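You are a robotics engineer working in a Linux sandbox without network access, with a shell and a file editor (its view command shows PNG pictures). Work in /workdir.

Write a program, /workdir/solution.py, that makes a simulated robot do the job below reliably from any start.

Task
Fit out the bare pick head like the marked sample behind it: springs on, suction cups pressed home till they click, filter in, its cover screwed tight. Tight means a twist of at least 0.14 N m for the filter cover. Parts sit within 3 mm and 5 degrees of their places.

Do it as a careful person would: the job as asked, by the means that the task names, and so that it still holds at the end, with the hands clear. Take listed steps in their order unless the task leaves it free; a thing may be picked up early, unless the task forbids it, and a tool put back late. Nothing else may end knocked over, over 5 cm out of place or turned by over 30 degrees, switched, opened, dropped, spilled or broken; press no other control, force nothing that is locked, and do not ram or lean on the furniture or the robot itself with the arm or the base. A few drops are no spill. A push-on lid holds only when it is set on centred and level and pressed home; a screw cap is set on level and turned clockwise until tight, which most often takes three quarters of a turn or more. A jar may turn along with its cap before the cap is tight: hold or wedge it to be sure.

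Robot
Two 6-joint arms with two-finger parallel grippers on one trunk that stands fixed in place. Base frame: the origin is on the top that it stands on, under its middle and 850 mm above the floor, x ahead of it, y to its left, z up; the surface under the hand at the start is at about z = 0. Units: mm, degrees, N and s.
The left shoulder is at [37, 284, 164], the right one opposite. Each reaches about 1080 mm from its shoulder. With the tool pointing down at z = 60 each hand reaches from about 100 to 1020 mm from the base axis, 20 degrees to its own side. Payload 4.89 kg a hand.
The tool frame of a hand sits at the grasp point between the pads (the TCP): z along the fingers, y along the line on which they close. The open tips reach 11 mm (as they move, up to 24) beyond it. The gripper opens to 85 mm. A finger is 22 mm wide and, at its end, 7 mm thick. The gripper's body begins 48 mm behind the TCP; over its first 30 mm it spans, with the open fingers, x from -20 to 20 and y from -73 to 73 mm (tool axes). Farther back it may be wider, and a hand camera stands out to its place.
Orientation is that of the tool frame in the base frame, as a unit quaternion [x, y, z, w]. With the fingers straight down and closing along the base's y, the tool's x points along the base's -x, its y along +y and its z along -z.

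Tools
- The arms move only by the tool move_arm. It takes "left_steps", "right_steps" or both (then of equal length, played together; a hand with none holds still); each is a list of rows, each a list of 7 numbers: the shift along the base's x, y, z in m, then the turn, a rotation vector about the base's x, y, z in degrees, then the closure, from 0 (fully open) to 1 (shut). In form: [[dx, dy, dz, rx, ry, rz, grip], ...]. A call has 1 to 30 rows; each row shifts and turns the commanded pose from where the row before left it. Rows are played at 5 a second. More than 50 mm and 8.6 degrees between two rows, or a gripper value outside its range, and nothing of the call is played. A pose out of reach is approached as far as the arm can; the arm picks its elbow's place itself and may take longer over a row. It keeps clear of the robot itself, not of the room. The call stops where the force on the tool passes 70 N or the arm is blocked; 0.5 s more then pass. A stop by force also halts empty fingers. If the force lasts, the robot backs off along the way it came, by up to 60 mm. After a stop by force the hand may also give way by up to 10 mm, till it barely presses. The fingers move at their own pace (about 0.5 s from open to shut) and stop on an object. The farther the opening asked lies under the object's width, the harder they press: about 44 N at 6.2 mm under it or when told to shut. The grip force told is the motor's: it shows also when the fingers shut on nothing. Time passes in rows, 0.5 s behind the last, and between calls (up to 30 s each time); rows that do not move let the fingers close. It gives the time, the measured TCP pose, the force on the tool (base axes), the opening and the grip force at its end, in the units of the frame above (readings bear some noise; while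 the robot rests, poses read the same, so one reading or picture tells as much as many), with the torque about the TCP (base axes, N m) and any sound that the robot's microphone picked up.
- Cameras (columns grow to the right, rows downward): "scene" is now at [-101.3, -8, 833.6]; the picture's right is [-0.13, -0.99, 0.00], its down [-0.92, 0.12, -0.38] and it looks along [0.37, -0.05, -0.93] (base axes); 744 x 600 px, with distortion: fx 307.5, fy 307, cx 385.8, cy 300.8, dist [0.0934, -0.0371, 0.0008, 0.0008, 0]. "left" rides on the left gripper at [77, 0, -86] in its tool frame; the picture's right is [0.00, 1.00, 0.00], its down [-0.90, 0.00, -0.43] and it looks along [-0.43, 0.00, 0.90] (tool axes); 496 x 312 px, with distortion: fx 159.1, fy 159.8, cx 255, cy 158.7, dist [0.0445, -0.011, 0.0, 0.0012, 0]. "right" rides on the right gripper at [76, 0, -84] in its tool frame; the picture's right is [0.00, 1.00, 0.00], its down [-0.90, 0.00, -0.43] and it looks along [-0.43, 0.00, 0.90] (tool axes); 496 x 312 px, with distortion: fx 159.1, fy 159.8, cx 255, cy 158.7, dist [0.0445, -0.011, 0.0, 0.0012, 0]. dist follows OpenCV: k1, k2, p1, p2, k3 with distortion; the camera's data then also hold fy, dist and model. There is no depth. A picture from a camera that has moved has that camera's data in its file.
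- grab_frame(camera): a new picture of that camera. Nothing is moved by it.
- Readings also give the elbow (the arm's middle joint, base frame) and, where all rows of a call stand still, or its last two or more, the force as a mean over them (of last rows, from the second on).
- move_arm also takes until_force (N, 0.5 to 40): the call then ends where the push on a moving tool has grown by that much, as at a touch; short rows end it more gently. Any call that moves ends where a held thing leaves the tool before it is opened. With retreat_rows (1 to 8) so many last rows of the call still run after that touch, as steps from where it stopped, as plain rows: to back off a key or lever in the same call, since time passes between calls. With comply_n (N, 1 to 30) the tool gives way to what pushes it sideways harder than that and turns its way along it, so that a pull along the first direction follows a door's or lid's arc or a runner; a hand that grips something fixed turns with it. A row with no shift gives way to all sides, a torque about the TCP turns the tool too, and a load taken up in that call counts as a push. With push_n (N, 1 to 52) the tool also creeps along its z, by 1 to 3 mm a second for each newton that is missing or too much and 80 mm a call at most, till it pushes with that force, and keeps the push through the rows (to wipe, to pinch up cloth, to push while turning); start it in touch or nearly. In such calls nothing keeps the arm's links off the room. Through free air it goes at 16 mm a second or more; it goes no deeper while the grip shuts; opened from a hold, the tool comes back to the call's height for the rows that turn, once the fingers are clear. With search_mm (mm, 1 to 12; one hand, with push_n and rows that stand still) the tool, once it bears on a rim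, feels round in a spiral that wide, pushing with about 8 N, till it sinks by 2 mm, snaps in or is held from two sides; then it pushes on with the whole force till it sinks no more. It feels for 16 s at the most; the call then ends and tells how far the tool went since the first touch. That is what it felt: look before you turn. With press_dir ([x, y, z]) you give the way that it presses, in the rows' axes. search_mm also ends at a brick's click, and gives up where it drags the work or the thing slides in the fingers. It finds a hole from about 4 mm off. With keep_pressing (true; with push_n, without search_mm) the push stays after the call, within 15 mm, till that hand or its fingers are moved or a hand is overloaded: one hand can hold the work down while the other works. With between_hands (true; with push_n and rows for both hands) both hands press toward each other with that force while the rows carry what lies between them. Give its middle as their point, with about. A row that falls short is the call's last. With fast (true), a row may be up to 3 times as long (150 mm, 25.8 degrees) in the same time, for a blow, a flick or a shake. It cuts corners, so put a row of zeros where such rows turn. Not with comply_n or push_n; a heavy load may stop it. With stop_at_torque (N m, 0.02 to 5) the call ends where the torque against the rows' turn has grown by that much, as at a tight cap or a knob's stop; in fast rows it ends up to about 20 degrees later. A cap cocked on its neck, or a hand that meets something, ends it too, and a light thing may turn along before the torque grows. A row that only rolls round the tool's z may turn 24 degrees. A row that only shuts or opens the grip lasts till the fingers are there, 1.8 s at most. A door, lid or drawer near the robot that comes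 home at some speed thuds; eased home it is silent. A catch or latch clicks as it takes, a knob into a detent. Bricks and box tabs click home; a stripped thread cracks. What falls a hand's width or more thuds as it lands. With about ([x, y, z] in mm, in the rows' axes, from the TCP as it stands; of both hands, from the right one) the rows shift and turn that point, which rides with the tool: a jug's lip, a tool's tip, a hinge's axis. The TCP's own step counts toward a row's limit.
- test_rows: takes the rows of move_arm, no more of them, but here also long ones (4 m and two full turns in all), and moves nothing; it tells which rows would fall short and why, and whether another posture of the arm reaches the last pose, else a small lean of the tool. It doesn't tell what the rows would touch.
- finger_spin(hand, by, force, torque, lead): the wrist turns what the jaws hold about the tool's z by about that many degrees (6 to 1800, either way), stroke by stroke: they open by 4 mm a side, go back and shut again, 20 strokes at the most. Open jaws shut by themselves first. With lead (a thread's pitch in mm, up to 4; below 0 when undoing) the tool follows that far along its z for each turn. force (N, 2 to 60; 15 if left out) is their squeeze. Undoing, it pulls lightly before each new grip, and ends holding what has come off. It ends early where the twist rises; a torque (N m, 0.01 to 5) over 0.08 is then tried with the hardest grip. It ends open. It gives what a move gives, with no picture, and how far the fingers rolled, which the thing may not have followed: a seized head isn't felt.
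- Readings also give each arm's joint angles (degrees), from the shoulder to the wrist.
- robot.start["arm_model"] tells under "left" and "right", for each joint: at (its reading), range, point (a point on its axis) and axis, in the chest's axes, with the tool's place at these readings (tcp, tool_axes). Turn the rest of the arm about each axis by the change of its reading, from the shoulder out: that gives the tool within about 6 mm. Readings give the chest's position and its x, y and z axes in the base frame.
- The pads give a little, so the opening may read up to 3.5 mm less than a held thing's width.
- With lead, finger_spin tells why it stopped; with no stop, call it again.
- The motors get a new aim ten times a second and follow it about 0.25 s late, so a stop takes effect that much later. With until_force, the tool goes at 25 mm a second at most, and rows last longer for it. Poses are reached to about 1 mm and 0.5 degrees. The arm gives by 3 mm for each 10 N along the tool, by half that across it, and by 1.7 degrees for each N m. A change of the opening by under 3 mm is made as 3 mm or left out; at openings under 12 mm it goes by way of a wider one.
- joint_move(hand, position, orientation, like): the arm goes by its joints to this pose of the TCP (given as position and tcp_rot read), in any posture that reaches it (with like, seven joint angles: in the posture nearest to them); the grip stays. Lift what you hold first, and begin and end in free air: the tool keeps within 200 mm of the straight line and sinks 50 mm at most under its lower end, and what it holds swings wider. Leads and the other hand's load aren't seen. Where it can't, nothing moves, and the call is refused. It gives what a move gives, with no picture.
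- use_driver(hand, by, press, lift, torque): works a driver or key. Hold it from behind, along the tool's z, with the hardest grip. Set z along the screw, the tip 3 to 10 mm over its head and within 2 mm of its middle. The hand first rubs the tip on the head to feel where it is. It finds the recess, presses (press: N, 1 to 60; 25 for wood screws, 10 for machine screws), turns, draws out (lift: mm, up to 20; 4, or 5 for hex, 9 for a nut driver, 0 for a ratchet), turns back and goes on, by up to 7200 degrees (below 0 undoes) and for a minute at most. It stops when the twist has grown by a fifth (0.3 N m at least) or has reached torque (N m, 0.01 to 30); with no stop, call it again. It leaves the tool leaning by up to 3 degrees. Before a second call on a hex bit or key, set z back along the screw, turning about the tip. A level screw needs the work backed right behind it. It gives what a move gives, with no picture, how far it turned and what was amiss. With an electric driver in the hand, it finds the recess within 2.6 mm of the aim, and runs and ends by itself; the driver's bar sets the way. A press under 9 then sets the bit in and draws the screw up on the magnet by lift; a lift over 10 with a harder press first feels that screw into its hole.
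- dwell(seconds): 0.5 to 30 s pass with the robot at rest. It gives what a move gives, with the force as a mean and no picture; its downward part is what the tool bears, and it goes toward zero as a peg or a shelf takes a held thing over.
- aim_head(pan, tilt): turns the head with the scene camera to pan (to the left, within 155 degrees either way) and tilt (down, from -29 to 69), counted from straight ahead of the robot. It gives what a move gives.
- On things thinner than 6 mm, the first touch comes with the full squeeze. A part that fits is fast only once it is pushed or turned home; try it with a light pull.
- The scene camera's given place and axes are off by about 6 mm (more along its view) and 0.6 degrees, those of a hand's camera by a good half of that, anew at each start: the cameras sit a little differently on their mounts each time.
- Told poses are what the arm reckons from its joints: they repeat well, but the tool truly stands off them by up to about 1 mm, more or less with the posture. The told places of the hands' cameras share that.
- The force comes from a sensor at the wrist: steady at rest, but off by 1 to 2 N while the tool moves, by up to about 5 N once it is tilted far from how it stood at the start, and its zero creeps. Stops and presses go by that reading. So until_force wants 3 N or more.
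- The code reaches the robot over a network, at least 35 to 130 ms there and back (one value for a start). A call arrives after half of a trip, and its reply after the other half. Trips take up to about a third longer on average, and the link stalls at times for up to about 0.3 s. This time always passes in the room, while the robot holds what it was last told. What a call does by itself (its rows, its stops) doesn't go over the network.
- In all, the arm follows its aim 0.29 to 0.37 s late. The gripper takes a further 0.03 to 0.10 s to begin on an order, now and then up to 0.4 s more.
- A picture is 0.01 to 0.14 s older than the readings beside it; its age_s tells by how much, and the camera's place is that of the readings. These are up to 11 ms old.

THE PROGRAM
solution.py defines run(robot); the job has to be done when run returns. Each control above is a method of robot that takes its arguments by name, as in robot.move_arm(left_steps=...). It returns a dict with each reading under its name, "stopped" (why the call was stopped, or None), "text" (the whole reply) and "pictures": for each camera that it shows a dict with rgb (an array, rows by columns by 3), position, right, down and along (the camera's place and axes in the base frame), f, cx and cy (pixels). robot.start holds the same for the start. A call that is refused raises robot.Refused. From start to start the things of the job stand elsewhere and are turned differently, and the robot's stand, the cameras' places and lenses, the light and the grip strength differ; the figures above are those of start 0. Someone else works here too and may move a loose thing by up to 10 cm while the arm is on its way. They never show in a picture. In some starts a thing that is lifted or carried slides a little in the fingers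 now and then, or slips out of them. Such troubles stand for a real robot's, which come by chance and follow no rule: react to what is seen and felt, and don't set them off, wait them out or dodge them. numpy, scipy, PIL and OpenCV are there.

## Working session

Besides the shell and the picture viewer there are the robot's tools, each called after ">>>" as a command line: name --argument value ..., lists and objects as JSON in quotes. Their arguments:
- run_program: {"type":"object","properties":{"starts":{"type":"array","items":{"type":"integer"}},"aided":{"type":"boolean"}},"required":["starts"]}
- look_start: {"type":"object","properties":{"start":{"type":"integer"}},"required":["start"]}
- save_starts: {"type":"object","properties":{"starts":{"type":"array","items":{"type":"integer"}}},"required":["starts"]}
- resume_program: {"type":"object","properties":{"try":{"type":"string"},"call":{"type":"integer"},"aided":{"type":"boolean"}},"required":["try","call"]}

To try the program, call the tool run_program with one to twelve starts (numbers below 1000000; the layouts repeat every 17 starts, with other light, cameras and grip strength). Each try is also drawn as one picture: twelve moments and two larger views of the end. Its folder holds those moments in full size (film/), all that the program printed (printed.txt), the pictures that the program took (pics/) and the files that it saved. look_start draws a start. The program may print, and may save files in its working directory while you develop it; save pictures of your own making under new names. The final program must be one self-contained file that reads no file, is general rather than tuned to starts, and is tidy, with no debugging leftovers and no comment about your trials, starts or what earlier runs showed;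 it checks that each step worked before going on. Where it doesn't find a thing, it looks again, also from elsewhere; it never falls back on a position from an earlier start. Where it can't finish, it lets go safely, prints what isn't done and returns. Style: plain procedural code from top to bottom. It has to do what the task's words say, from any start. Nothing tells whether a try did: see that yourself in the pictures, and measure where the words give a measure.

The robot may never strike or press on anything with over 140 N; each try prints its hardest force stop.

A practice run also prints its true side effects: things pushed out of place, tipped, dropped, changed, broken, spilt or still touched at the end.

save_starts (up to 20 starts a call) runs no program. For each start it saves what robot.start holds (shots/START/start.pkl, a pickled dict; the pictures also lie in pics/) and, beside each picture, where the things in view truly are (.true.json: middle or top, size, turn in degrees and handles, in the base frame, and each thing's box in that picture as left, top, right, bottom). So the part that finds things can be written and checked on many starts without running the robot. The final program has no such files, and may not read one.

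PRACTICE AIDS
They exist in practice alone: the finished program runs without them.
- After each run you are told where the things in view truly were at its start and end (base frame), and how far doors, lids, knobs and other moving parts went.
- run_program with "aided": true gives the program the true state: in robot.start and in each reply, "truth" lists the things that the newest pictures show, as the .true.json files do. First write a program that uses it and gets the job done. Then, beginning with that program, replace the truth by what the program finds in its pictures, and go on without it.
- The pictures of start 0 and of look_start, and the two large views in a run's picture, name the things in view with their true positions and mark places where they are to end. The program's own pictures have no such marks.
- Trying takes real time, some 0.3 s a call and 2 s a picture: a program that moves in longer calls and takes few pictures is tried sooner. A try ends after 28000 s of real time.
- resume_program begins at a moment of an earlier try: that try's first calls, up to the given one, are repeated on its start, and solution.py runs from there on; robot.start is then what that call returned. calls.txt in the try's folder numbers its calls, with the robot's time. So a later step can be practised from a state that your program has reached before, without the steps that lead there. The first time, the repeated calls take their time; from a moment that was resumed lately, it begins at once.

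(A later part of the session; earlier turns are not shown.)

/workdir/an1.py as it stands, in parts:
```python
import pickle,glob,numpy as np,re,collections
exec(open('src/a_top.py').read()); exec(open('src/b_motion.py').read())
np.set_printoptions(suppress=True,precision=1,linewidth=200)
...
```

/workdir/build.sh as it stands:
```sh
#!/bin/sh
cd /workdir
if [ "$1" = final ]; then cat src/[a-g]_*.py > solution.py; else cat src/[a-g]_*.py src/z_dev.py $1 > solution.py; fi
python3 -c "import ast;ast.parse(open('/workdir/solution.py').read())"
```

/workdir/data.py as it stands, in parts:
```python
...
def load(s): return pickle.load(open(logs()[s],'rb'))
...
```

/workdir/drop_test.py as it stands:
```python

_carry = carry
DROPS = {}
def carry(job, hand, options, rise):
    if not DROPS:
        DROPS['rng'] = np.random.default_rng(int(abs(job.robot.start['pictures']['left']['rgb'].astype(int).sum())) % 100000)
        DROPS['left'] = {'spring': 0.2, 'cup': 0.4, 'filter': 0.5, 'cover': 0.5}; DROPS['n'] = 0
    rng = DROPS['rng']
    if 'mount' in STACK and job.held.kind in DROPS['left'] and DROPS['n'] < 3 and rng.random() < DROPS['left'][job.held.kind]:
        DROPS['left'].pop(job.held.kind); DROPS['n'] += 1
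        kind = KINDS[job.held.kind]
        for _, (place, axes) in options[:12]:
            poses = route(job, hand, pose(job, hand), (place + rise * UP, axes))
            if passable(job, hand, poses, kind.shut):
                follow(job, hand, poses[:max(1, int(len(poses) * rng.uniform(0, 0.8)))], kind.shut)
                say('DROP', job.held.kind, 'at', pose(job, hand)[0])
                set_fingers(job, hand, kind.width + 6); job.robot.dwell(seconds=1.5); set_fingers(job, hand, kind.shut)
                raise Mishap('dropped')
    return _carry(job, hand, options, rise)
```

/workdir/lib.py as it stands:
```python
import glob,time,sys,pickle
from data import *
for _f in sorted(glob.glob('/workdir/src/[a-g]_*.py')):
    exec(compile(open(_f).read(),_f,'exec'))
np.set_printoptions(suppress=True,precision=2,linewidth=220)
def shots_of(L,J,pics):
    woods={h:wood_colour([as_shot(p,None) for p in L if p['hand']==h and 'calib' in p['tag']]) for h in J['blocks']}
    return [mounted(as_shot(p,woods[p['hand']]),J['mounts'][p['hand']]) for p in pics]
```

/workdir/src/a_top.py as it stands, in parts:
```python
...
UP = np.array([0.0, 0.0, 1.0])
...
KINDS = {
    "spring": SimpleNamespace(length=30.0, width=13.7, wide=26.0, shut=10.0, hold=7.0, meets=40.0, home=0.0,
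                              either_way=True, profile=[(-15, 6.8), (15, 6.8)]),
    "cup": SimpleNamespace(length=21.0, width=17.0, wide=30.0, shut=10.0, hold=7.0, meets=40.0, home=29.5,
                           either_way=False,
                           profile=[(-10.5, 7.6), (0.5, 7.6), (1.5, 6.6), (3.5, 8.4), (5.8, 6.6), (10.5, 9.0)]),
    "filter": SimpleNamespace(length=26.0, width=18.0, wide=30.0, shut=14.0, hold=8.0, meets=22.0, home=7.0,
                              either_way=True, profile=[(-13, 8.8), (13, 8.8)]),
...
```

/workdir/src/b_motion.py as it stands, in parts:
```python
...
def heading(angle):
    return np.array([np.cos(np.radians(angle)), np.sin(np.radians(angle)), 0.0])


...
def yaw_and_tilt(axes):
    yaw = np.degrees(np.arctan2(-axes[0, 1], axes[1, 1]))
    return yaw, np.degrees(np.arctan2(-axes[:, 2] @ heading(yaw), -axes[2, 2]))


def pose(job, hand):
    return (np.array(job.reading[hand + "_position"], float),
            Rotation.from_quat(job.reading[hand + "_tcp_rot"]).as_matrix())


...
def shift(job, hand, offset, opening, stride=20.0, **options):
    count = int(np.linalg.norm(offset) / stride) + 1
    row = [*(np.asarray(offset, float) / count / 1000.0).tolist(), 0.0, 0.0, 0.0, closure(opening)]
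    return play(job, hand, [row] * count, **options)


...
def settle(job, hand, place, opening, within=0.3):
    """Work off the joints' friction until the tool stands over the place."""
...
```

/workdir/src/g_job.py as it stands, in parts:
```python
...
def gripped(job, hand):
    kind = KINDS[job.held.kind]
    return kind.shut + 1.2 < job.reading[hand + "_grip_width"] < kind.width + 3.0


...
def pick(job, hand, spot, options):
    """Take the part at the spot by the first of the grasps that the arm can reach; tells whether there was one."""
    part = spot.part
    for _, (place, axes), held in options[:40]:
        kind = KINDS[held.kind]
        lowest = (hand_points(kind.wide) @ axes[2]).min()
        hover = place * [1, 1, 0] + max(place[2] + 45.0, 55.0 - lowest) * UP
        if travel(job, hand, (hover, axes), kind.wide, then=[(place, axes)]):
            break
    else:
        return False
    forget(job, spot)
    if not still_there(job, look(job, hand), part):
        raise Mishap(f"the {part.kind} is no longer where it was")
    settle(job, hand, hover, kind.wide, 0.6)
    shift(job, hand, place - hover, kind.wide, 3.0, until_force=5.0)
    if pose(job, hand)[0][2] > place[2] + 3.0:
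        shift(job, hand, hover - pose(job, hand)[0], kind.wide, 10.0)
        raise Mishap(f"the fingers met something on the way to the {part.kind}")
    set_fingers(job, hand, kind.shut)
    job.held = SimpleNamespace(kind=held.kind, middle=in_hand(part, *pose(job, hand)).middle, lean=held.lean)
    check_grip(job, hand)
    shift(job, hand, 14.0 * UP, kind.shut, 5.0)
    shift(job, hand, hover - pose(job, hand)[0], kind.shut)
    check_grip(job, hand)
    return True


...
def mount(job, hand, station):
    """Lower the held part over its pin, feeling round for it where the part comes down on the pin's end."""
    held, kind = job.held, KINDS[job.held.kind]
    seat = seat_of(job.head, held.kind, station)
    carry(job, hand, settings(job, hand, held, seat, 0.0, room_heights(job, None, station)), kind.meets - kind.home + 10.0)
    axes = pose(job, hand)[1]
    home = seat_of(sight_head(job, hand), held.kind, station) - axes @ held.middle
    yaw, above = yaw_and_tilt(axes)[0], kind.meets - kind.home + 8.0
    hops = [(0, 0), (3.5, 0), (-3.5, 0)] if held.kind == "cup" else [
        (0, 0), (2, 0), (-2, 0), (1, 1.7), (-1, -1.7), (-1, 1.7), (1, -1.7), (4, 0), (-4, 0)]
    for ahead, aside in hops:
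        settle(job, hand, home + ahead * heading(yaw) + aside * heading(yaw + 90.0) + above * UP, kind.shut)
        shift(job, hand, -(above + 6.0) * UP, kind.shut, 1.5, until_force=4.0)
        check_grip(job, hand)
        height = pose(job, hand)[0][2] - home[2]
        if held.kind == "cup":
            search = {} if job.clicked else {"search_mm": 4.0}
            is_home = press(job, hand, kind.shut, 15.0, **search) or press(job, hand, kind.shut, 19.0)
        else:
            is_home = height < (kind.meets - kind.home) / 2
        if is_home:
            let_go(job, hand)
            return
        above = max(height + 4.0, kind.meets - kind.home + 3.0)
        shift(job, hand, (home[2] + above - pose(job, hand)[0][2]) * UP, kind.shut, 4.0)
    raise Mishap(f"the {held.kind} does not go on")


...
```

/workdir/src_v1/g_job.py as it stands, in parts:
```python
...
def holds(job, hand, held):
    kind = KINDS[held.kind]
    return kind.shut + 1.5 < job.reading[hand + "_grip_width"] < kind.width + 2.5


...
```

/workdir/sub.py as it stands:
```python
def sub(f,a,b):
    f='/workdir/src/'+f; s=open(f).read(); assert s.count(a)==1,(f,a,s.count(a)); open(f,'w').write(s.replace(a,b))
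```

```bash
cd /workdir; python3 - <<'E'
from sub import sub
sub('a_top.py','wide=26.0, shut=10.0','wide=26.0, shut=7.0')
sub('a_top.py','wide=30.0, shut=10.0','wide=30.0, shut=5.0')
sub('a_top.py','wide=30.0, shut=14.0','wide=30.0, shut=11.0')
sub('g_job.py','kind.shut + 1.2 <','kind.shut + 1.5 <')
sub('g_job.py','''    hops = [(0, 0), (3.5, 0), (-3.5, 0)] if held.kind == "cup" else [
        (0, 0), (2, 0), (-2, 0), (1, 1.7), (-1, -1.7), (-1, 1.7), (1, -1.7), (4, 0), (-4, 0)]
    for ahead, aside in hops:
        settle(job, hand, home + ahead * heading(yaw) + aside * heading(yaw + 90.0) + above * UP, kind.shut)
''','''    rings = [(0.0, 1), (3.5, 2)] if held.kind == "cup" else [(0.0, 1), (2.0, 6), (3.7, 10)]
    for offset in (radius * heading(yaw + turn) for radius, count in rings for turn in np.arange(count) * 360.0 / count):
        settle(job, hand, home + offset + above * UP, kind.shut)
''')
import pickle,numpy as np
exec(open('lib.py').read())
L,J=pickle.load(open('runs/030_start75/log.pkl','rb'))
for p in L:
    if 127<=p['n']<=140: print(p['n'],p['tag'],p['tool'][0],np.round(yaw_and_tilt(p['tool'][1])),p['width'],[(t['name'],t['centre'],t['tilt']) for t in p['truth'] if 'spring' in t['name']])
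E
sed -n 130,139p runs/030_start75/calls.txt | tr '\n' ';'; python3 show.py 030_start75 0,0,496,312,2,1 133 
```

```text
127 fetch/inspect [317.4 216.2 106.6] [-60.  -0.] 30.0 [('spindle spring', [252.0, 354.0, 15.0], 0), ('spindle spring', [275.0, 78.0, 43.0], 0), ('spindle spring', [316.0, 151.0, 7.0], 90)]
130 fetch/inspect [287.5 290.5 107.5] [-60.  -0.] 30.0 [('spindle spring', [252.0, 354.0, 15.0], 0), ('spindle spring', [275.0, 78.0, 43.0], 0), ('spindle spring', [316.0, 151.0, 7.0], 90)]
133 fetch/pick [257.1 356.   84.2] [15. 12.] 26.0 [('spindle spring', [252.0, 354.0, 15.0], 0), ('spindle spring', [275.0, 78.0, 43.0], 0), ('spindle spring', [316.0, 151.0, 7.0], 90)]
140 is_on [345.6  43.8 132.6] [15.  0.] 30.0 [('spindle spring', [252.0, 354.0, 15.0], 0), ('spindle spring', [275.0, 78.0, 43.0], 0), ('spindle spring', [316.0, 151.0, 7.0], 90)]
130 150.0 s grab_frame;131 151.3 s test_rows;132 156.5 s move_arm;133 156.6 s grab_frame;134 157.6 s move_arm;135 158.5 s move_arm;136 162.4 s move_arm;137 164.1 s move_arm;138 164.3 s test_rows;139 167.9 s move_arm;
```

View /workdir/view/a.png

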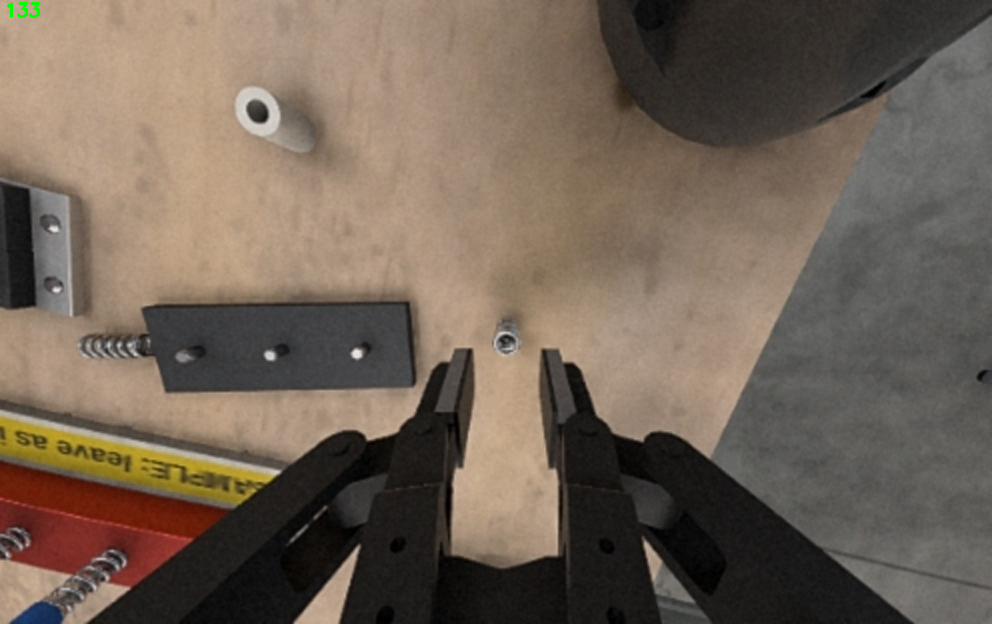

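```bash
cd /workdir; python3 - <<'E'
from sub import sub
sub('g_job.py','''    shift(job, hand, place - hover, kind.wide, 3.0, until_force=5.0)
    if pose''','''    touched = shift(job, hand, place - hover, kind.wide, 3.0, until_force=5.0)
    if not touched and pose(job, hand)[0][2] > place[2] + 2.0:
        shift(job, hand, place - pose(job, hand)[0], kind.wide, 3.0, until_force=5.0)
    if pose''')
s=open('drop_test.py').read()
s=s.replace("{'spring': 0.2, 'cup': 0.4, 'filter': 0.5, 'cover': 0.5}","{'spring': 0.5, 'cup': 0.5, 'filter': 0.8, 'cover': 0.8}").replace("DROPS['n'] < 3","DROPS['n'] < 4").replace("rng.uniform(0, 0.8)","rng.uniform(0.1, 1.0)")
open('drop_test.py','w').write(s)
E
./build.sh drop_test.py
```

```text
(no output)
```

>>> run_program --starts '[83,84,85,86,87,88,89,90,91,92]' --aided true

```text
start 83: the program ran to its end; ended at 251 s after 383 calls; force stops 0; side effects: none; picture: runs/033_start83/film.png
truly, at the start (base frame, mm): spindle spring middle [202.0, 300.0, 23.0], turned -74.0 degrees; spindle spring middle [214.0, 257.0, 23.0], turned -74.0 degrees; spindle spring middle [248.0, 197.0, 23.0], turned -111.0 degrees; filter cartridge middle [113.0, 80.0, 13.0], turned -54.0 degrees; suction cup middle [161.0, -201.0, 10.0], turned -95.0 degrees; suction cup middle [276.0, -282.0, 10.0], turned -61.0 degrees; suction cup middle [332.0, -337.0, 10.0], turned 34.0 degrees; filter cover middle [178.0, -101.0, 19.0], turned -66.0 degrees; speed dial middle [528.0, -375.0, 66.0], turned to 0.0 degrees (shut -60.0, open 60.0); main switch middle [528.0, -295.0, 66.0], turned to 90.0 degrees (shut 0.0, open 90.0); direction switch middle [528.0, -455.0, 66.0], turned to 45.0 degrees (shut -45.0, open 45.0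); stop button middle [462.0, -375.0, 62.0], slid to -0.0 (shut 0.0, open 4.0); start button middle [462.0, -295.0, 62.0], slid to -0.0 (shut 0.0, open 4.0); zero button middle [462.0, -455.0, 62.0], slid to -0.0 (shut 0.0, open 4.0); copper contact middle [500.0, 354.0, 5.0], turned 81.0 degrees; copper contact middle [470.0, 354.0, 5.0], turned 97.0 degrees
truly, at the end (base frame, mm): spindle spring middle [138.0, 239.0, 7.0], turned -149.0 degrees; spindle spring middle [214.0, 257.0, 23.0], turned -74.0 degrees; spindle spring middle [248.0, 197.0, 23.0], turned -111.0 degrees; filter cartridge middle [113.0, 80.0, 13.0], turned -54.0 degrees; suction cup middle [161.0, -201.0, 10.0], turned -95.0 degrees; suction cup middle [276.0, -282.0, 10.0], turned -61.0 degrees; suction cup middle [332.0, -337.0, 10.0], turned 34.0 degrees; filter cover middle [178.0, -101.0, 19.0], turned -66.0 degrees; peg board middle [214.0, 257.0, 9.0], turned -74.0 degrees; bare pick head middle [275.0, 0.0, 37.0], turned -90.0 degrees; copper contact middle [440.0, 356.0, 5.0], turned 81.0 degrees; copper contact middle [440.0, 390.0, 5.0], turned -92.0 degrees; copper contact middle [470.0, 354.0, 5.0], turned 97.0 degrees; copper contact middle [440.0, 421.0, 5.0], turned 86.0 degrees; copper contact middle [470.0, 389.0, 5.0], turned -81.0 degrees; blue parts tray middle [470.0, 405.0, 14.0], turned -90.0 degrees
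truly, parts that move: speed dial turns from -60 (shut) to 60 (open) degrees: 0 at the start, 0 to 0 on the way, 0 at the end; main switch turns from 0 (shut) to 90 (open) degrees: 90 at the start, 90 to 90 on the way, 90 at the end; direction switch turns from -45 (shut) to 45 (open) degrees: 45 at the start, 45 to 45 on the way, 45 at the end; stop button slides from 0 (shut) to 4 (open) mm: -0 at the start, -0 to -0 on the way, -0 at the end; start button slides from 0 (shut) to 4 (open) mm: -0 at the start, -0 to -0 on the way, -0 at the end; zero button slides from 0 (shut) to 4 (open) mm: -0 at the start, -0 to -0 on the way, -0 at the end; emergency stop slides from 0 (shut) to 8 (open) mm: 0 at the start, 0 to 0 on the way, 0 at the end; hood lamp switch turns from 0 (shut) to 90 (open) degrees: 90 at the start, 90 to 90 on the way, 90 at the end
dropped; trying again
the spring cannot be brought to its place; trying again
the left hand did not get where it was sent (out of reach); trying again
the spring cannot be brought to its place; trying again
the spring cannot be brought to its place; trying again
the spring cannot be brought to its place; trying again
the spring cannot be brought to its place; trying again
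the spring cannot be brought to its place; trying again
Stopped: the spring could not be fitted. Not fitted: spring, spring, spring, cup, cup, cup, filter, cover.
CRASH play(job, hand, rows_through(pose(job, hand), poses, opening))
  File "solution.py", line 212, in play
    note(job, job.robot.move_arm(**{hand + "_steps": rows[first:first + 30]}, **options))
              ~~~~~~~~~~~~~~~~~~^^^^^^^^^^^^^^^^^^^^^^^^^^^^^^^^^^^^^^^^^^^^^^^^^^^^^^^^
  File "solution.py", line 1287, in call
    r = f(**k); s.n += 1
           ~~~~~~~~~~~~^^
Refused: row 1 steps farther than a row can; nothing moved

start 84: the program ran to its end; ended at 1047 s after 798 calls; force stops 0; side effects: none; picture: runs/033_start84/film.png
truly, at the start (base frame, mm): spindle spring middle [306.0, 283.0, 15.0], turned 60.0 degrees; spindle spring middle [189.0, 198.0, 23.0], turned 106.0 degrees; spindle spring middle [208.0, 145.0, 7.0], turned 173.0 degrees; suction cup middle [162.0, -79.0, 10.0], turned -67.0 degrees; suction cup middle [253.0, -189.0, 10.0], turned -104.0 degrees; suction cup middle [211.0, -335.0, 10.0], turned -92.0 degrees; filter cover middle [287.0, -243.0, 19.0], turned -109.0 degrees; main switch middle [478.0, -295.0, 66.0], turned to 90.0 degrees (shut 0.0, open 90.0); speed dial middle [478.0, -375.0, 66.0], turned to 0.0 degrees (shut -60.0, open 60.0); start button middle [412.0, -295.0, 62.0], slid to -0.0 (shut 0.0, open 4.0); copper contact middle [450.0, 354.0, 5.0], turned 81.0 degrees; copper contact middle [420.0, 354.0, 5.0], turned 97.0 degrees; copper contact middle [450.0, 388.0, 5.0], turned -95.0 degrees; copper contact middle [390.0, 356.0, 5.0], turned 81.0 degrees; stop button middle [412.0, -375.0, 62.0], slid to -0.0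 (shut 0.0, open 4.0); copper contact middle [420.0, 389.0, 5.0], turned -81.0 degrees
truly, at the end (base frame, mm): spindle spring middle [225.0, 27.0, 43.0], turned 16.0 degrees; spindle spring middle [226.0, 79.0, 43.0], turned 120.0 degrees; filter cartridge middle [34.0, 252.0, 13.0], turned 21.0 degrees; suction cup middle [225.0, 78.0, 68.0], turned -19.0 degrees; suction cup middle [225.0, -26.0, 68.0], turned -15.0 degrees; suction cup middle [225.0, 26.0, 68.0], turned 177.0 degrees; filter cover middle [287.0, -243.0, 19.0], turned -109.0 degrees; emergency stop middle [410.0, -560.0, 78.0], slid to 0.0 (shut 0.0, open 8.0); parts scale tare button middle [344.0, -995.0, 19.0], slid to -0.0 (shut 0.0, open 2.0); parts scale middle [430.0, -940.0, 9.0], turned -90.0 degrees; hood lamp switch middle [478.0, -560.0, 66.0], turned to 90.0 degrees (shut 0.0, open 90.0)
truly, parts that move: main switch turns from 0 (shut) to 90 (open) degrees: 90 at the start, 90 to 90 on the way, 90 at the end; speed dial turns from -60 (shut) to 60 (open) degrees: 0 at the start, 0 to 0 on the way, 0 at the end; start button slides from 0 (shut) to 4 (open) mm: -0 at the start, -0 to -0 on the way, -0 at the end; stop button slides from 0 (shut) to 4 (open) mm: -0 at the start, -0 to -0 on the way, -0 at the end; emergency stop slides from 0 (shut) to 8 (open) mm: 0 at the start, 0 to 0 on the way, 0 at the end; hood lamp switch turns from 0 (shut) to 90 (open) degrees: 90 at the start, 90 to 90 on the way, 90 at the end; direction switch turns from -45 (shut) to 45 (open) degrees: 45 at the start, 45 to 45 on the way, 45 at the end; zero button slides from 0 (shut) to 4 (open) mm: -0 at the start, -0 to -0 on the way, -0 at the end
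dropped; trying again
the left hand did not get where it was sent (stopped in row 13 (left hand): the held thing left the tool; the commanded pose is now the measured one); trying again
dropped; trying again
the filter is not in the fingers; trying again
no filter is to be seen within reach; trying again
dropped; trying again
the head cannot be seen from above; trying again
the head cannot be seen from above; trying again
the head cannot be seen from above; trying again
the head cannot be seen from above; trying again
the head cannot be seen from above; trying again
Stopped: the filter could not be fitted. Not fitted: filter, cover.

start 85: the program ran to its end; ended at 1106 s after 717 calls; force stops 0; side effects: none; picture: runs/033_start85/film.png
truly, at the start (base frame, mm): spindle spring middle [135.0, 232.0, 23.0], turned -55.0 degrees; spindle spring middle [165.0, 177.0, 23.0], turned 103.0 degrees; filter cartridge middle [410.0, -25.0, 13.0], turned -93.0 degrees; suction cup middle [123.0, -98.0, 10.0], turned 52.0 degrees; suction cup middle [127.0, -205.0, 10.0], turned -121.0 degrees; filter cover middle [283.0, -234.0, 19.0], turned -87.0 degrees; main switch middle [528.0, -295.0, 66.0], turned to 90.0 degrees (shut 0.0, open 90.0); speed dial middle [528.0, -375.0, 66.0], turned to 0.0 degrees (shut -60.0, open 60.0); start button middle [462.0, -295.0, 62.0], slid to -0.0 (shut 0.0, open 4.0); copper contact middle [500.0, 388.0, 5.0], turned -95.0 degrees; copper contact middle [500.0, 421.0, 5.0], turned 81.0 degrees; copper contact middle [500.0, 354.0, 5.0], turned 81.0 degrees; copper contact middle [500.0, 455.0, 5.0], turned -90.0 degrees; blue parts tray middle [470.0, 405.0, 14.0], turned -90.0 degrees; copper contact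 middle [470.0, 389.0, 5.0], turned -81.0 degrees; copper contact middle [470.0, 421.0, 5.0], turned 85.0 degrees
truly, at the end (base frame, mm): spindle spring middle [275.0, 78.0, 43.0], turned 65.0 degrees; spindle spring middle [274.0, -26.0, 43.0], turned 44.0 degrees; spindle spring middle [275.0, 26.0, 43.0], turned 90.0 degrees; filter cartridge middle [274.0, -78.0, 48.0], turned -48.0 degrees; suction cup middle [275.0, 26.0, 68.0], turned 28.0 degrees; suction cup middle [275.0, -26.0, 68.0], turned -16.0 degrees; suction cup middle [275.0, 78.0, 68.0], turned 131.0 degrees; filter cover middle [275.0, -78.0, 48.0], turned -52.0 degrees; emergency stop middle [460.0, -560.0, 78.0], slid to 0.0 (shut 0.0, open 8.0); parts scale tare button middle [394.0, -995.0, 19.0], slid to -0.0 (shut 0.0, open 2.0)
truly, parts that move: main switch turns from 0 (shut) to 90 (open) degrees: 90 at the start, 90 to 90 on the way, 90 at the end; speed dial turns from -60 (shut) to 60 (open) degrees: 0 at the start, 0 to 0 on the way, 0 at the end; start button slides from 0 (shut) to 4 (open) mm: -0 at the start, -0 to -0 on the way, -0 at the end; stop button slides from 0 (shut) to 4 (open) mm: -0 at the start, -0 to -0 on the way, -0 at the end; emergency stop slides from 0 (shut) to 8 (open) mm: 0 at the start, 0 to 0 on the way, 0 at the end; zero button slides from 0 (shut) to 4 (open) mm: -0 at the start, -0 to -0 on the way, -0 at the end; direction switch turns from -45 (shut) to 45 (open) degrees: 45 at the start, 45 to 45 on the way, 45 at the end; hood lamp switch turns from 0 (shut) to 90 (open) degrees: 90 at the start, 90 to 90 on the way, 90 at the end
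dropped; trying again
dropped; trying again
the cup is not in the fingers; trying again
dropped; trying again

start 86: the program ran to its end; ended at 1145 s after 984 calls; force stops 0; side effects: none; picture: runs/033_start86/film.png
truly, at the start (base frame, mm): spindle spring middle [300.0, 289.0, 23.0], turned -85.0 degrees; spindle spring middle [293.0, 241.0, 23.0], turned 44.0 degrees; filter cartridge middle [116.0, 220.0, 13.0], turned 110.0 degrees; suction cup middle [176.0, -160.0, 10.0], turned -90.0 degrees; suction cup middle [318.0, -220.0, 10.0], turned -71.0 degrees; suction cup middle [237.0, -124.0, 10.0], turned -97.0 degrees; filter cover middle [353.0, -81.0, 19.0], turned -92.0 degrees; copper contact middle [500.0, 505.0, 5.0], turned -90.0 degrees; copper contact middle [470.0, 506.0, 5.0], turned -80.0 degrees; copper contact middle [500.0, 471.0, 5.0], turned 81.0 degrees; copper contact middle [470.0, 471.0, 5.0], turned 85.0 degrees; blue parts tray middle [470.0, 455.0, 14.0], turned -90.0 degrees; copper contact middle [440.0, 503.0, 5.0], turned -84.0 degrees; copper contact middle [500.0, 438.0, 5.0], turned -95.0 degrees; copper contact middle [440.0, 471.0, 5.0], turned 86.0 degrees; copper contact middle [470.0, 439.0, 5.0], turned -81.0 degrees
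truly, at the end (base frame, mm): spindle spring middle [275.0, 77.0, 43.0], turned -149.0 degrees; spindle spring middle [275.0, 128.0, 43.0], turned -141.0 degrees; spindle spring middle [282.0, 149.0, 43.0], turned 14.0 degrees; filter cartridge middle [116.0, 220.0, 13.0], turned 110.0 degrees; suction cup middle [176.0, -160.0, 10.0], turned -90.0 degrees; suction cup middle [318.0, -220.0, 10.0], turned -71.0 degrees; suction cup middle [237.0, -124.0, 10.0], turned -97.0 degrees; filter cover middle [353.0, -81.0, 19.0], turned -92.0 degrees; parts scale tare button middle [394.0, -945.0, 19.0], slid to -0.0 (shut 0.0, open 2.0); parts scale middle [480.0, -890.0, 9.0], turned -90.0 degrees
truly, parts that move: start button slides from 0 (shut) to 4 (open) mm: -0 at the start, -0 to -0 on the way, -0 at the end; main switch turns from 0 (shut) to 90 (open) degrees: 90 at the start, 90 to 90 on the way, 90 at the end; stop button slides from 0 (shut) to 4 (open) mm: -0 at the start, -0 to -0 on the way, -0 at the end; speed dial turns from -60 (shut) to 60 (open) degrees: 0 at the start, 0 to 0 on the way, 0 at the end; direction switch turns from -45 (shut) to 45 (open) degrees: 45 at the start, 45 to 45 on the way, 45 at the end; zero button slides from 0 (shut) to 4 (open) mm: -0 at the start, -0 to -0 on the way, -0 at the end; emergency stop slides from 0 (shut) to 8 (open) mm: 0 at the start, 0 to 0 on the way, 0 at the end; hood lamp switch turns from 0 (shut) to 90 (open) degrees: 90 at the start, 90 to 90 on the way, 90 at the end
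dropped; trying again
no spring is to be seen within reach; trying again
no spring is to be seen within reach; trying again
no spring is to be seen within reach; trying again
no spring is to be seen within reach; trying again
no spring is to be seen within reach; trying again
no spring is to be seen within reach; trying again
no spring is to be seen within reach; trying again
no spring is to be seen within reach; trying again
Stopped: the spring could not be fitted. Not fitted: spring, cup, cup, cup, filter, cover.

start 87: the program ran to its end; ended at 1147 s after 779 calls; force stops 0; side effects: none; picture: runs/033_start87/film.png
truly, at the start (base frame, mm): spindle spring middle [202.0, 248.0, 23.0], turned -91.0 degrees; spindle spring middle [204.0, 169.0, 23.0], turned 138.0 degrees; spindle spring middle [123.0, 49.0, 15.0], turned 18.0 degrees; filter cartridge middle [341.0, -47.0, 13.0], turned 27.0 degrees; suction cup middle [149.0, -114.0, 10.0], turned 137.0 degrees; suction cup middle [120.0, -193.0, 10.0], turned -127.0 degrees; suction cup middle [196.0, -287.0, 10.0], turned -79.0 degrees; filter cover middle [334.0, -191.0, 19.0], turned -156.0 degrees; main switch middle [528.0, -295.0, 66.0], turned to 90.0 degrees (shut 0.0, open 90.0); speed dial middle [528.0, -375.0, 66.0], turned to 0.0 degrees (shut -60.0, open 60.0); direction switch middle [528.0, -455.0, 66.0], turned to 45.0 degrees (shut -45.0, open 45.0); start button middle [462.0, -295.0, 62.0], slid to -0.0 (shut 0.0, open 4.0); stop button middle [462.0, -375.0, 62.0], slid to -0.0 (shut 0.0, open 4.0); zero button middle [462.0, -455.0, 62.0], slid to -0.0 (shut 0.0, open 4.0); black plastic tray middle [731.0, 50.0, 11.0], turned -91.0 degrees; hood lamp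 switch middle [528.0, -560.0, 66.0], turned to 90.0 degrees (shut 0.0, open 90.0)
truly, at the end (base frame, mm): spindle spring middle [275.0, 25.0, 43.0], turned -151.0 degrees; spindle spring middle [276.0, 78.0, 43.0], turned 112.0 degrees; spindle spring middle [275.0, -26.0, 43.0], turned 64.0 degrees; filter cartridge middle [275.0, -78.0, 48.0], turned 73.0 degrees; suction cup middle [275.0, 78.0, 68.0], turned 151.0 degrees; suction cup middle [275.0, 26.0, 68.0], turned -90.0 degrees; suction cup middle [275.0, -26.0, 68.0], turned -48.0 degrees; filter cover middle [275.0, -78.0, 47.0], turned 153.0 degrees; emergency stop middle [460.0, -560.0, 78.0], slid to 0.0 (shut 0.0, open 8.0); parts scale tare button middle [394.0, -995.0, 19.0], slid to -0.0 (shut 0.0, open 2.0)
truly, parts that move: main switch turns from 0 (shut) to 90 (open) degrees: 90 at the start, 90 to 90 on the way, 90 at the end; speed dial turns from -60 (shut) to 60 (open) degrees: 0 at the start, 0 to 0 on the way, 0 at the end; direction switch turns from -45 (shut) to 45 (open) degrees: 45 at the start, 45 to 45 on the way, 45 at the end; start button slides from 0 (shut) to 4 (open) mm: -0 at the start, -0 to -0 on the way, -0 at the end; stop button slides from 0 (shut) to 4 (open) mm: -0 at the start, -0 to -0 on the way, -0 at the end; zero button slides from 0 (shut) to 4 (open) mm: -0 at the start, -0 to -0 on the way, -0 at the end; hood lamp switch turns from 0 (shut) to 90 (open) degrees: 90 at the start, 90 to 90 on the way, 90 at the end; emergency stop slides from 0 (shut) to 8 (open) mm: 0 at the start, 0 to 0 on the way, 0 at the end
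dropped; trying again
the cup does not go on; trying again
dropped; trying again
dropped; trying again
dropped; trying again

start 88: the program ran to its end; ended at 823 s after 547 calls; force stops 0; side effects: none; picture: runs/033_start88/film.png
truly, at the start (base frame, mm): spindle spring middle [135.0, 195.0, 23.0], turned -91.0 degrees; filter cartridge middle [361.0, 389.0, 13.0], turned 165.0 degrees; suction cup middle [115.0, -43.0, 10.0], turned -96.0 degrees; suction cup middle [221.0, -132.0, 10.0], turned -93.0 degrees; suction cup middle [301.0, -121.0, 10.0], turned -72.0 degrees; filter cover middle [352.0, -179.0, 19.0], turned -25.0 degrees; tarnished contact middle [465.0, -41.0, 5.0], turned -95.0 degrees; tarnished contact middle [465.0, -75.0, 5.0], turned 80.0 degrees; yellow rework tray middle [450.0, -90.0, 14.0], turned -90.0 degrees; tarnished contact middle [430.0, -107.0, 5.0], turned -90.0 degrees; bare pick head middle [275.0, 50.0, 37.0], turned -90.0 degrees; copper contact middle [500.0, 505.0, 5.0], turned -90.0 degrees; tarnished contact middle [438.0, -139.0, 5.0], turned 86.0 degrees; copper contact middle [500.0, 471.0, 5.0], turned 81.0 degrees; copper contact middle [470.0, 506.0, 5.0], turned -80.0 degrees; copper contact middle [470.0, 471.0, 5.0], turned 85.0 degrees
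truly, at the end (base frame, mm): spindle spring middle [275.0, 23.0, 43.0], turned -160.0 degrees; spindle spring middle [275.0, 128.0, 43.0], turned -150.0 degrees; spindle spring middle [275.0, 75.0, 43.0], turned 160.0 degrees; filter cartridge middle [274.0, -28.0, 48.0], turned 79.0 degrees; suction cup middle [275.0, 24.0, 68.0], turned -169.0 degrees; suction cup middle [275.0, 128.0, 68.0], turned -77.0 degrees; suction cup middle [275.0, 76.0, 68.0], turned -71.0 degrees; filter cover middle [275.0, -28.0, 48.0], turned 169.0 degrees; parts scale tare button middle [394.0, -945.0, 19.0], slid to -0.0 (shut 0.0, open 2.0); parts scale middle [480.0, -890.0, 9.0], turned -90.0 degrees
truly, parts that move: start button slides from 0 (shut) to 4 (open) mm: -0 at the start, -0 to -0 on the way, -0 at the end; main switch turns from 0 (shut) to 90 (open) degrees: 90 at the start, 90 to 90 on the way, 90 at the end; stop button slides from 0 (shut) to 4 (open) mm: -0 at the start, -0 to -0 on the way, -0 at the end; speed dial turns from -60 (shut) to 60 (open) degrees: 0 at the start, 0 to 0 on the way, 0 at the end; zero button slides from 0 (shut) to 4 (open) mm: -0 at the start, -0 to -0 on the way, -0 at the end; direction switch turns from -45 (shut) to 45 (open) degrees: 45 at the start, 45 to 45 on the way, 45 at the end; emergency stop slides from 0 (shut) to 8 (open) mm: 0 at the start, 0 to 0 on the way, 0 at the end; hood lamp switch turns from 0 (shut) to 90 (open) degrees: 90 at the start, 90 to 90 on the way, 90 at the end
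dropped; trying again
dropped; trying again

start 89: the program ran to its end; ended at 1361 s after 1049 calls; force stops 0; side effects: none; picture: runs/033_start89/film.png
truly, at the start (base frame, mm): spindle spring middle [239.0, 260.0, 23.0], turned -114.0 degrees; spindle spring middle [217.0, 204.0, 23.0], turned -105.0 degrees; spindle spring middle [203.0, 177.0, 23.0], turned -114.0 degrees; filter cartridge middle [314.0, 189.0, 13.0], turned -94.0 degrees; suction cup middle [186.0, -106.0, 10.0], turned -123.0 degrees; suction cup middle [236.0, -235.0, 10.0], turned -96.0 degrees; suction cup middle [199.0, -247.0, 10.0], turned 103.0 degrees; filter cover middle [271.0, -189.0, 19.0], turned 171.0 degrees; copper contact middle [500.0, 354.0, 5.0], turned 81.0 degrees; copper contact middle [470.0, 354.0, 5.0], turned 97.0 degrees; copper contact middle [500.0, 388.0, 5.0], turned -95.0 degrees; main switch middle [528.0, -295.0, 66.0], turned to 90.0 degrees (shut 0.0, open 90.0); copper contact middle [440.0, 356.0, 5.0], turned 81.0 degrees; copper contact middle [470.0, 389.0, 5.0], turned -81.0 degrees; blue parts tray middle [470.0, 405.0, 14.0], turned -90.0 degrees; start button middle [462.0, -295.0, 62.0], slid to -0.0 (shut 0.0, open 4.0)
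truly, at the end (base frame, mm): spindle spring middle [357.0, 211.0, 7.0], turned 56.0 degrees; spindle spring middle [274.0, 25.0, 43.0], turned -133.0 degrees; spindle spring middle [275.0, 77.0, 43.0], turned -84.0 degrees; filter cartridge middle [314.0, 189.0, 13.0], turned -94.0 degrees; suction cup middle [186.0, -106.0, 10.0], turned -123.0 degrees; suction cup middle [236.0, -235.0, 10.0], turned -96.0 degrees; suction cup middle [199.0, -247.0, 10.0], turned 103.0 degrees; filter cover middle [271.0, -189.0, 19.0], turned 171.0 degrees; emergency stop middle [460.0, -560.0, 78.0], slid to 0.0 (shut 0.0, open 8.0); parts scale tare button middle [394.0, -995.0, 19.0], slid to -0.0 (shut 0.0, open 2.0)
truly, parts that move: main switch turns from 0 (shut) to 90 (open) degrees: 90 at the start, 90 to 90 on the way, 90 at the end; start button slides from 0 (shut) to 4 (open) mm: -0 at the start, -0 to -0 on the way, -0 at the end; emergency stop slides from 0 (shut) to 8 (open) mm: 0 at the start, 0 to 0 on the way, 0 at the end; stop button slides from 0 (shut) to 4 (open) mm: -0 at the start, -0 to -0 on the way, -0 at the end; speed dial turns from -60 (shut) to 60 (open) degrees: 0 at the start, 0 to 0 on the way, 0 at the end; zero button slides from 0 (shut) to 4 (open) mm: -0 at the start, -0 to -0 on the way, -0 at the end; direction switch turns from -45 (shut) to 45 (open) degrees: 45 at the start, 45 to 45 on the way, 45 at the end; hood lamp switch turns from 0 (shut) to 90 (open) degrees: 90 at the start, 90 to 90 on the way, 90 at the end
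dropped; trying again
no spring is to be seen within reach; trying again
no spring is to be seen within reach; trying again
no spring is to be seen within reach; trying again
no spring is to be seen within reach; trying again
no spring is to be seen within reach; trying again
no spring is to be seen within reach; trying again
no spring is to be seen within reach; trying again
no spring is to be seen within reach; trying again
Stopped: the spring could not be fitted. Not fitted: spring, cup, cup, cup, filter, cover.

start 90: the program ran to its end; ended at 748 s after 493 calls; force stops 0; side effects: none; picture: runs/033_start90/film.png
truly, at the start (base frame, mm): spindle spring middle [331.0, 257.0, 23.0], turned -96.0 degrees; spindle spring middle [309.0, 227.0, 23.0], turned -78.0 degrees; spindle spring middle [233.0, 150.0, 15.0], turned -71.0 degrees; filter cartridge middle [150.0, 7.0, 13.0], turned 173.0 degrees; suction cup middle [207.0, -198.0, 10.0], turned -53.0 degrees; suction cup middle [279.0, -241.0, 10.0], turned -82.0 degrees; suction cup middle [262.0, -163.0, 10.0], turned 55.0 degrees; filter cover middle [186.0, -121.0, 19.0], turned -106.0 degrees; main switch middle [528.0, -295.0, 66.0], turned to 90.0 degrees (shut 0.0, open 90.0); speed dial middle [528.0, -375.0, 66.0], turned to 0.0 degrees (shut -60.0, open 60.0); start button middle [462.0, -295.0, 62.0], slid to -0.0 (shut 0.0, open 4.0); copper contact middle [500.0, 354.0, 5.0], turned 81.0 degrees; copper contact middle [500.0, 388.0, 5.0], turned -95.0 degrees; stop button middle [462.0, -375.0, 62.0], slid to -0.0 (shut 0.0, open 4.0); copper contact middle [470.0, 354.0, 5.0], turned 97.0 degrees; copper contact middle [500.0, 421.0, 5.0], turned 81.0 degrees
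truly, at the end (base frame, mm): spindle spring middle [275.0, 78.0, 43.0], turned 175.0 degrees; filter cartridge middle [275.0, -79.0, 48.0], turned 163.0 degrees; suction cup middle [275.0, -26.0, 68.0], turned -18.0 degrees; suction cup middle [275.0, 78.0, 68.0], turned -58.0 degrees; suction cup middle [275.0, 26.0, 68.0], turned 60.0 degrees; filter cover middle [275.0, -78.0, 48.0], turned -100.0 degrees; emergency stop middle [460.0, -560.0, 78.0], slid to 0.0 (shut 0.0, open 8.0); parts scale tare button middle [394.0, -995.0, 19.0], slid to -0.0 (shut 0.0, open 2.0)
truly, parts that move: main switch turns from 0 (shut) to 90 (open) degrees: 90 at the start, 90 to 90 on the way, 90 at the end; speed dial turns from -60 (shut) to 60 (open) degrees: 0 at the start, 0 to 0 on the way, 0 at the end; start button slides from 0 (shut) to 4 (open) mm: -0 at the start, -0 to -0 on the way, -0 at the end; stop button slides from 0 (shut) to 4 (open) mm: -0 at the start, -0 to -0 on the way, -0 at the end; emergency stop slides from 0 (shut) to 8 (open) mm: 0 at the start, 0 to 0 on the way, 0 at the end; parts scale tare button slides from 0 (shut) to 2 (open) mm: -0 at the start, -0 to -0 on the way, -0 at the end; zero button slides from 0 (shut) to 4 (open) mm: -0 at the start, -0 to -0 on the way, -0 at the end; direction switch turns from -45 (shut) to 45 (open) degrees: 45 at the start, 45 to 45 on the way, 45 at the end
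dropped; trying again
dropped; trying again
dropped; trying again

start 91: the program ran to its end; ended at 1050 s after 643 calls; force stops 0; side effects: none; picture: runs/033_start91/film.png
truly, at the start (base frame, mm): spindle spring middle [138.0, 228.0, 23.0], turned -13.0 degrees; spindle spring middle [172.0, 211.0, 23.0], turned -66.0 degrees; filter cartridge middle [311.0, 3.0, 13.0], turned -19.0 degrees; suction cup middle [138.0, 3.0, 10.0], turned -81.0 degrees; suction cup middle [103.0, -154.0, 10.0], turned -123.0 degrees; suction cup middle [197.0, -271.0, 10.0], turned -85.0 degrees; filter cover middle [264.0, -214.0, 19.0], turned -107.0 degrees; tarnished contact middle [415.0, -41.0, 5.0], turned -95.0 degrees; tarnished contact middle [415.0, -75.0, 5.0], turned 80.0 degrees; yellow rework tray middle [400.0, -90.0, 14.0], turned -90.0 degrees; copper contact middle [450.0, 471.0, 5.0], turned 81.0 degrees; main switch middle [478.0, -245.0, 66.0], turned to 90.0 degrees (shut 0.0, open 90.0); tarnished contact middle [380.0, -107.0, 5.0], turned -90.0 degrees; copper contact middle [450.0, 505.0, 5.0], turned -90.0 degrees; copper contact middle [450.0, 438.0, 5.0], turned -95.0 degrees; copper contact middle [625.0, -19.0, 7.0], turned -91.0 degrees
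truly, at the end (base frame, mm): spindle spring middle [225.0, 76.0, 43.0], turned -10.0 degrees; spindle spring middle [225.0, 24.0, 43.0], turned -123.0 degrees; spindle spring middle [225.0, 129.0, 43.0], turned -111.0 degrees; filter cartridge middle [224.0, -28.0, 48.0], turned -50.0 degrees; suction cup middle [225.0, 76.0, 68.0], turned -104.0 degrees; suction cup middle [225.0, 128.0, 68.0], turned -154.0 degrees; suction cup middle [225.0, 24.0, 68.0], turned -43.0 degrees; filter cover middle [225.0, -28.0, 47.0], turned -132.0 degrees; parts scale tare button middle [344.0, -945.0, 19.0], slid to -0.0 (shut 0.0, open 2.0); parts scale middle [430.0, -890.0, 9.0], turned -90.0 degrees; emergency stop middle [410.0, -510.0, 78.0], slid to 0.0 (shut 0.0, open 8.0); steel parts dish middle [210.0, -1090.0, 21.0], turned -90.0 degrees
truly, parts that move: main switch turns from 0 (shut) to 90 (open) degrees: 90 at the start, 90 to 90 on the way, 90 at the end; start button slides from 0 (shut) to 4 (open) mm: -0 at the start, -0 to -0 on the way, -0 at the end; emergency stop slides from 0 (shut) to 8 (open) mm: 0 at the start, 0 to 0 on the way, 0 at the end; stop button slides from 0 (shut) to 4 (open) mm: -0 at the start, -0 to -0 on the way, -0 at the end; speed dial turns from -60 (shut) to 60 (open) degrees: 0 at the start, 0 to 0 on the way, 0 at the end; direction switch turns from -45 (shut) to 45 (open) degrees: 45 at the start, 45 to 45 on the way, 45 at the end; zero button slides from 0 (shut) to 4 (open) mm: -0 at the start, -0 to -0 on the way, -0 at the end; hood lamp switch turns from 0 (shut) to 90 (open) degrees: 90 at the start, 90 to 90 on the way, 90 at the end
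dropped; trying again
dropped; trying again
dropped; trying again

start 92: the program ran to its end; ended at 1879 s after 1362 calls; force stops 0; side effects: none; picture: runs/033_start92/film.png
truly, at the start (base frame, mm): spindle spring middle [253.0, 354.0, 15.0], turned 110.0 degrees; spindle spring middle [295.0, 236.0, 23.0], turned -74.0 degrees; spindle spring middle [316.0, 151.0, 7.0], turned 16.0 degrees; filter cartridge middle [183.0, 227.0, 13.0], turned 169.0 degrees; suction cup middle [159.0, -126.0, 10.0], turned -59.0 degrees; suction cup middle [259.0, -260.0, 10.0], turned 42.0 degrees; filter cover middle [332.0, -207.0, 19.0], turned -99.0 degrees; main switch middle [528.0, -295.0, 66.0], turned to 90.0 degrees (shut 0.0, open 90.0); start button middle [462.0, -295.0, 62.0], slid to -0.0 (shut 0.0, open 4.0); copper contact middle [500.0, 354.0, 5.0], turned 81.0 degrees; copper contact middle [500.0, 388.0, 5.0], turned -95.0 degrees; tarnished contact middle [465.0, -125.0, 5.0], turned 80.0 degrees; yellow rework tray middle [450.0, -140.0, 14.0], turned -90.0 degrees; copper contact middle [470.0, 354.0, 5.0], turned 97.0 degrees; copper contact middle [470.0, 389.0, 5.0], turned -81.0 degrees; blue parts tray middle [470.0, 405.0, 14.0], turned -90.0 degrees
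truly, at the end (base frame, mm): spindle spring middle [274.0, 25.0, 43.0], turned -22.0 degrees; spindle spring middle [275.0, 77.0, 43.0], turned -120.0 degrees; spindle spring middle [275.0, -27.0, 43.0], turned 45.0 degrees; filter cartridge middle [183.0, 227.0, 13.0], turned 169.0 degrees; suction cup middle [275.0, 26.0, 68.0], turned -91.0 degrees; suction cup middle [315.0, -85.0, 10.0], turned 83.0 degrees; suction cup middle [275.0, 78.0, 68.0], turned -68.0 degrees; filter cover middle [332.0, -207.0, 19.0], turned -99.0 degrees; emergency stop middle [460.0, -560.0, 78.0], slid to 0.0 (shut 0.0, open 8.0); parts scale tare button middle [394.0, -995.0, 19.0], slid to -0.0 (shut 0.0, open 2.0)
truly, parts that move: main switch turns from 0 (shut) to 90 (open) degrees: 90 at the start, 90 to 90 on the way, 90 at the end; start button slides from 0 (shut) to 4 (open) mm: -0 at the start, -0 to -0 on the way, -0 at the end; emergency stop slides from 0 (shut) to 8 (open) mm: 0 at the start, 0 to 0 on the way, 0 at the end; stop button slides from 0 (shut) to 4 (open) mm: -0 at the start, -0 to -0 on the way, -0 at the end; speed dial turns from -60 (shut) to 60 (open) degrees: 0 at the start, 0 to 0 on the way, 0 at the end; direction switch turns from -45 (shut) to 45 (open) degrees: 45 at the start, 45 to 45 on the way, 45 at the end; zero button slides from 0 (shut) to 4 (open) mm: -0 at the start, -0 to -0 on the way, -0 at the end; hood lamp switch turns from 0 (shut) to 90 (open) degrees: 90 at the start, 90 to 90 on the way, 90 at the end
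dropped; trying again
the cup does not go on; trying again
dropped; trying again
the cup is not in the fingers; trying again
no cup is to be seen within reach; trying again
no cup is to be seen within reach; trying again
no cup is to be seen within reach; trying again
no cup is to be seen within reach; trying again
no cup is to be seen within reach; trying again
no cup is to be seen within reach; trying again
no cup is to be seen within reach; trying again
no cup is to be seen within reach; trying again
Stopped: the cup could not be fitted. Not fitted: cup, filter, cover.
```

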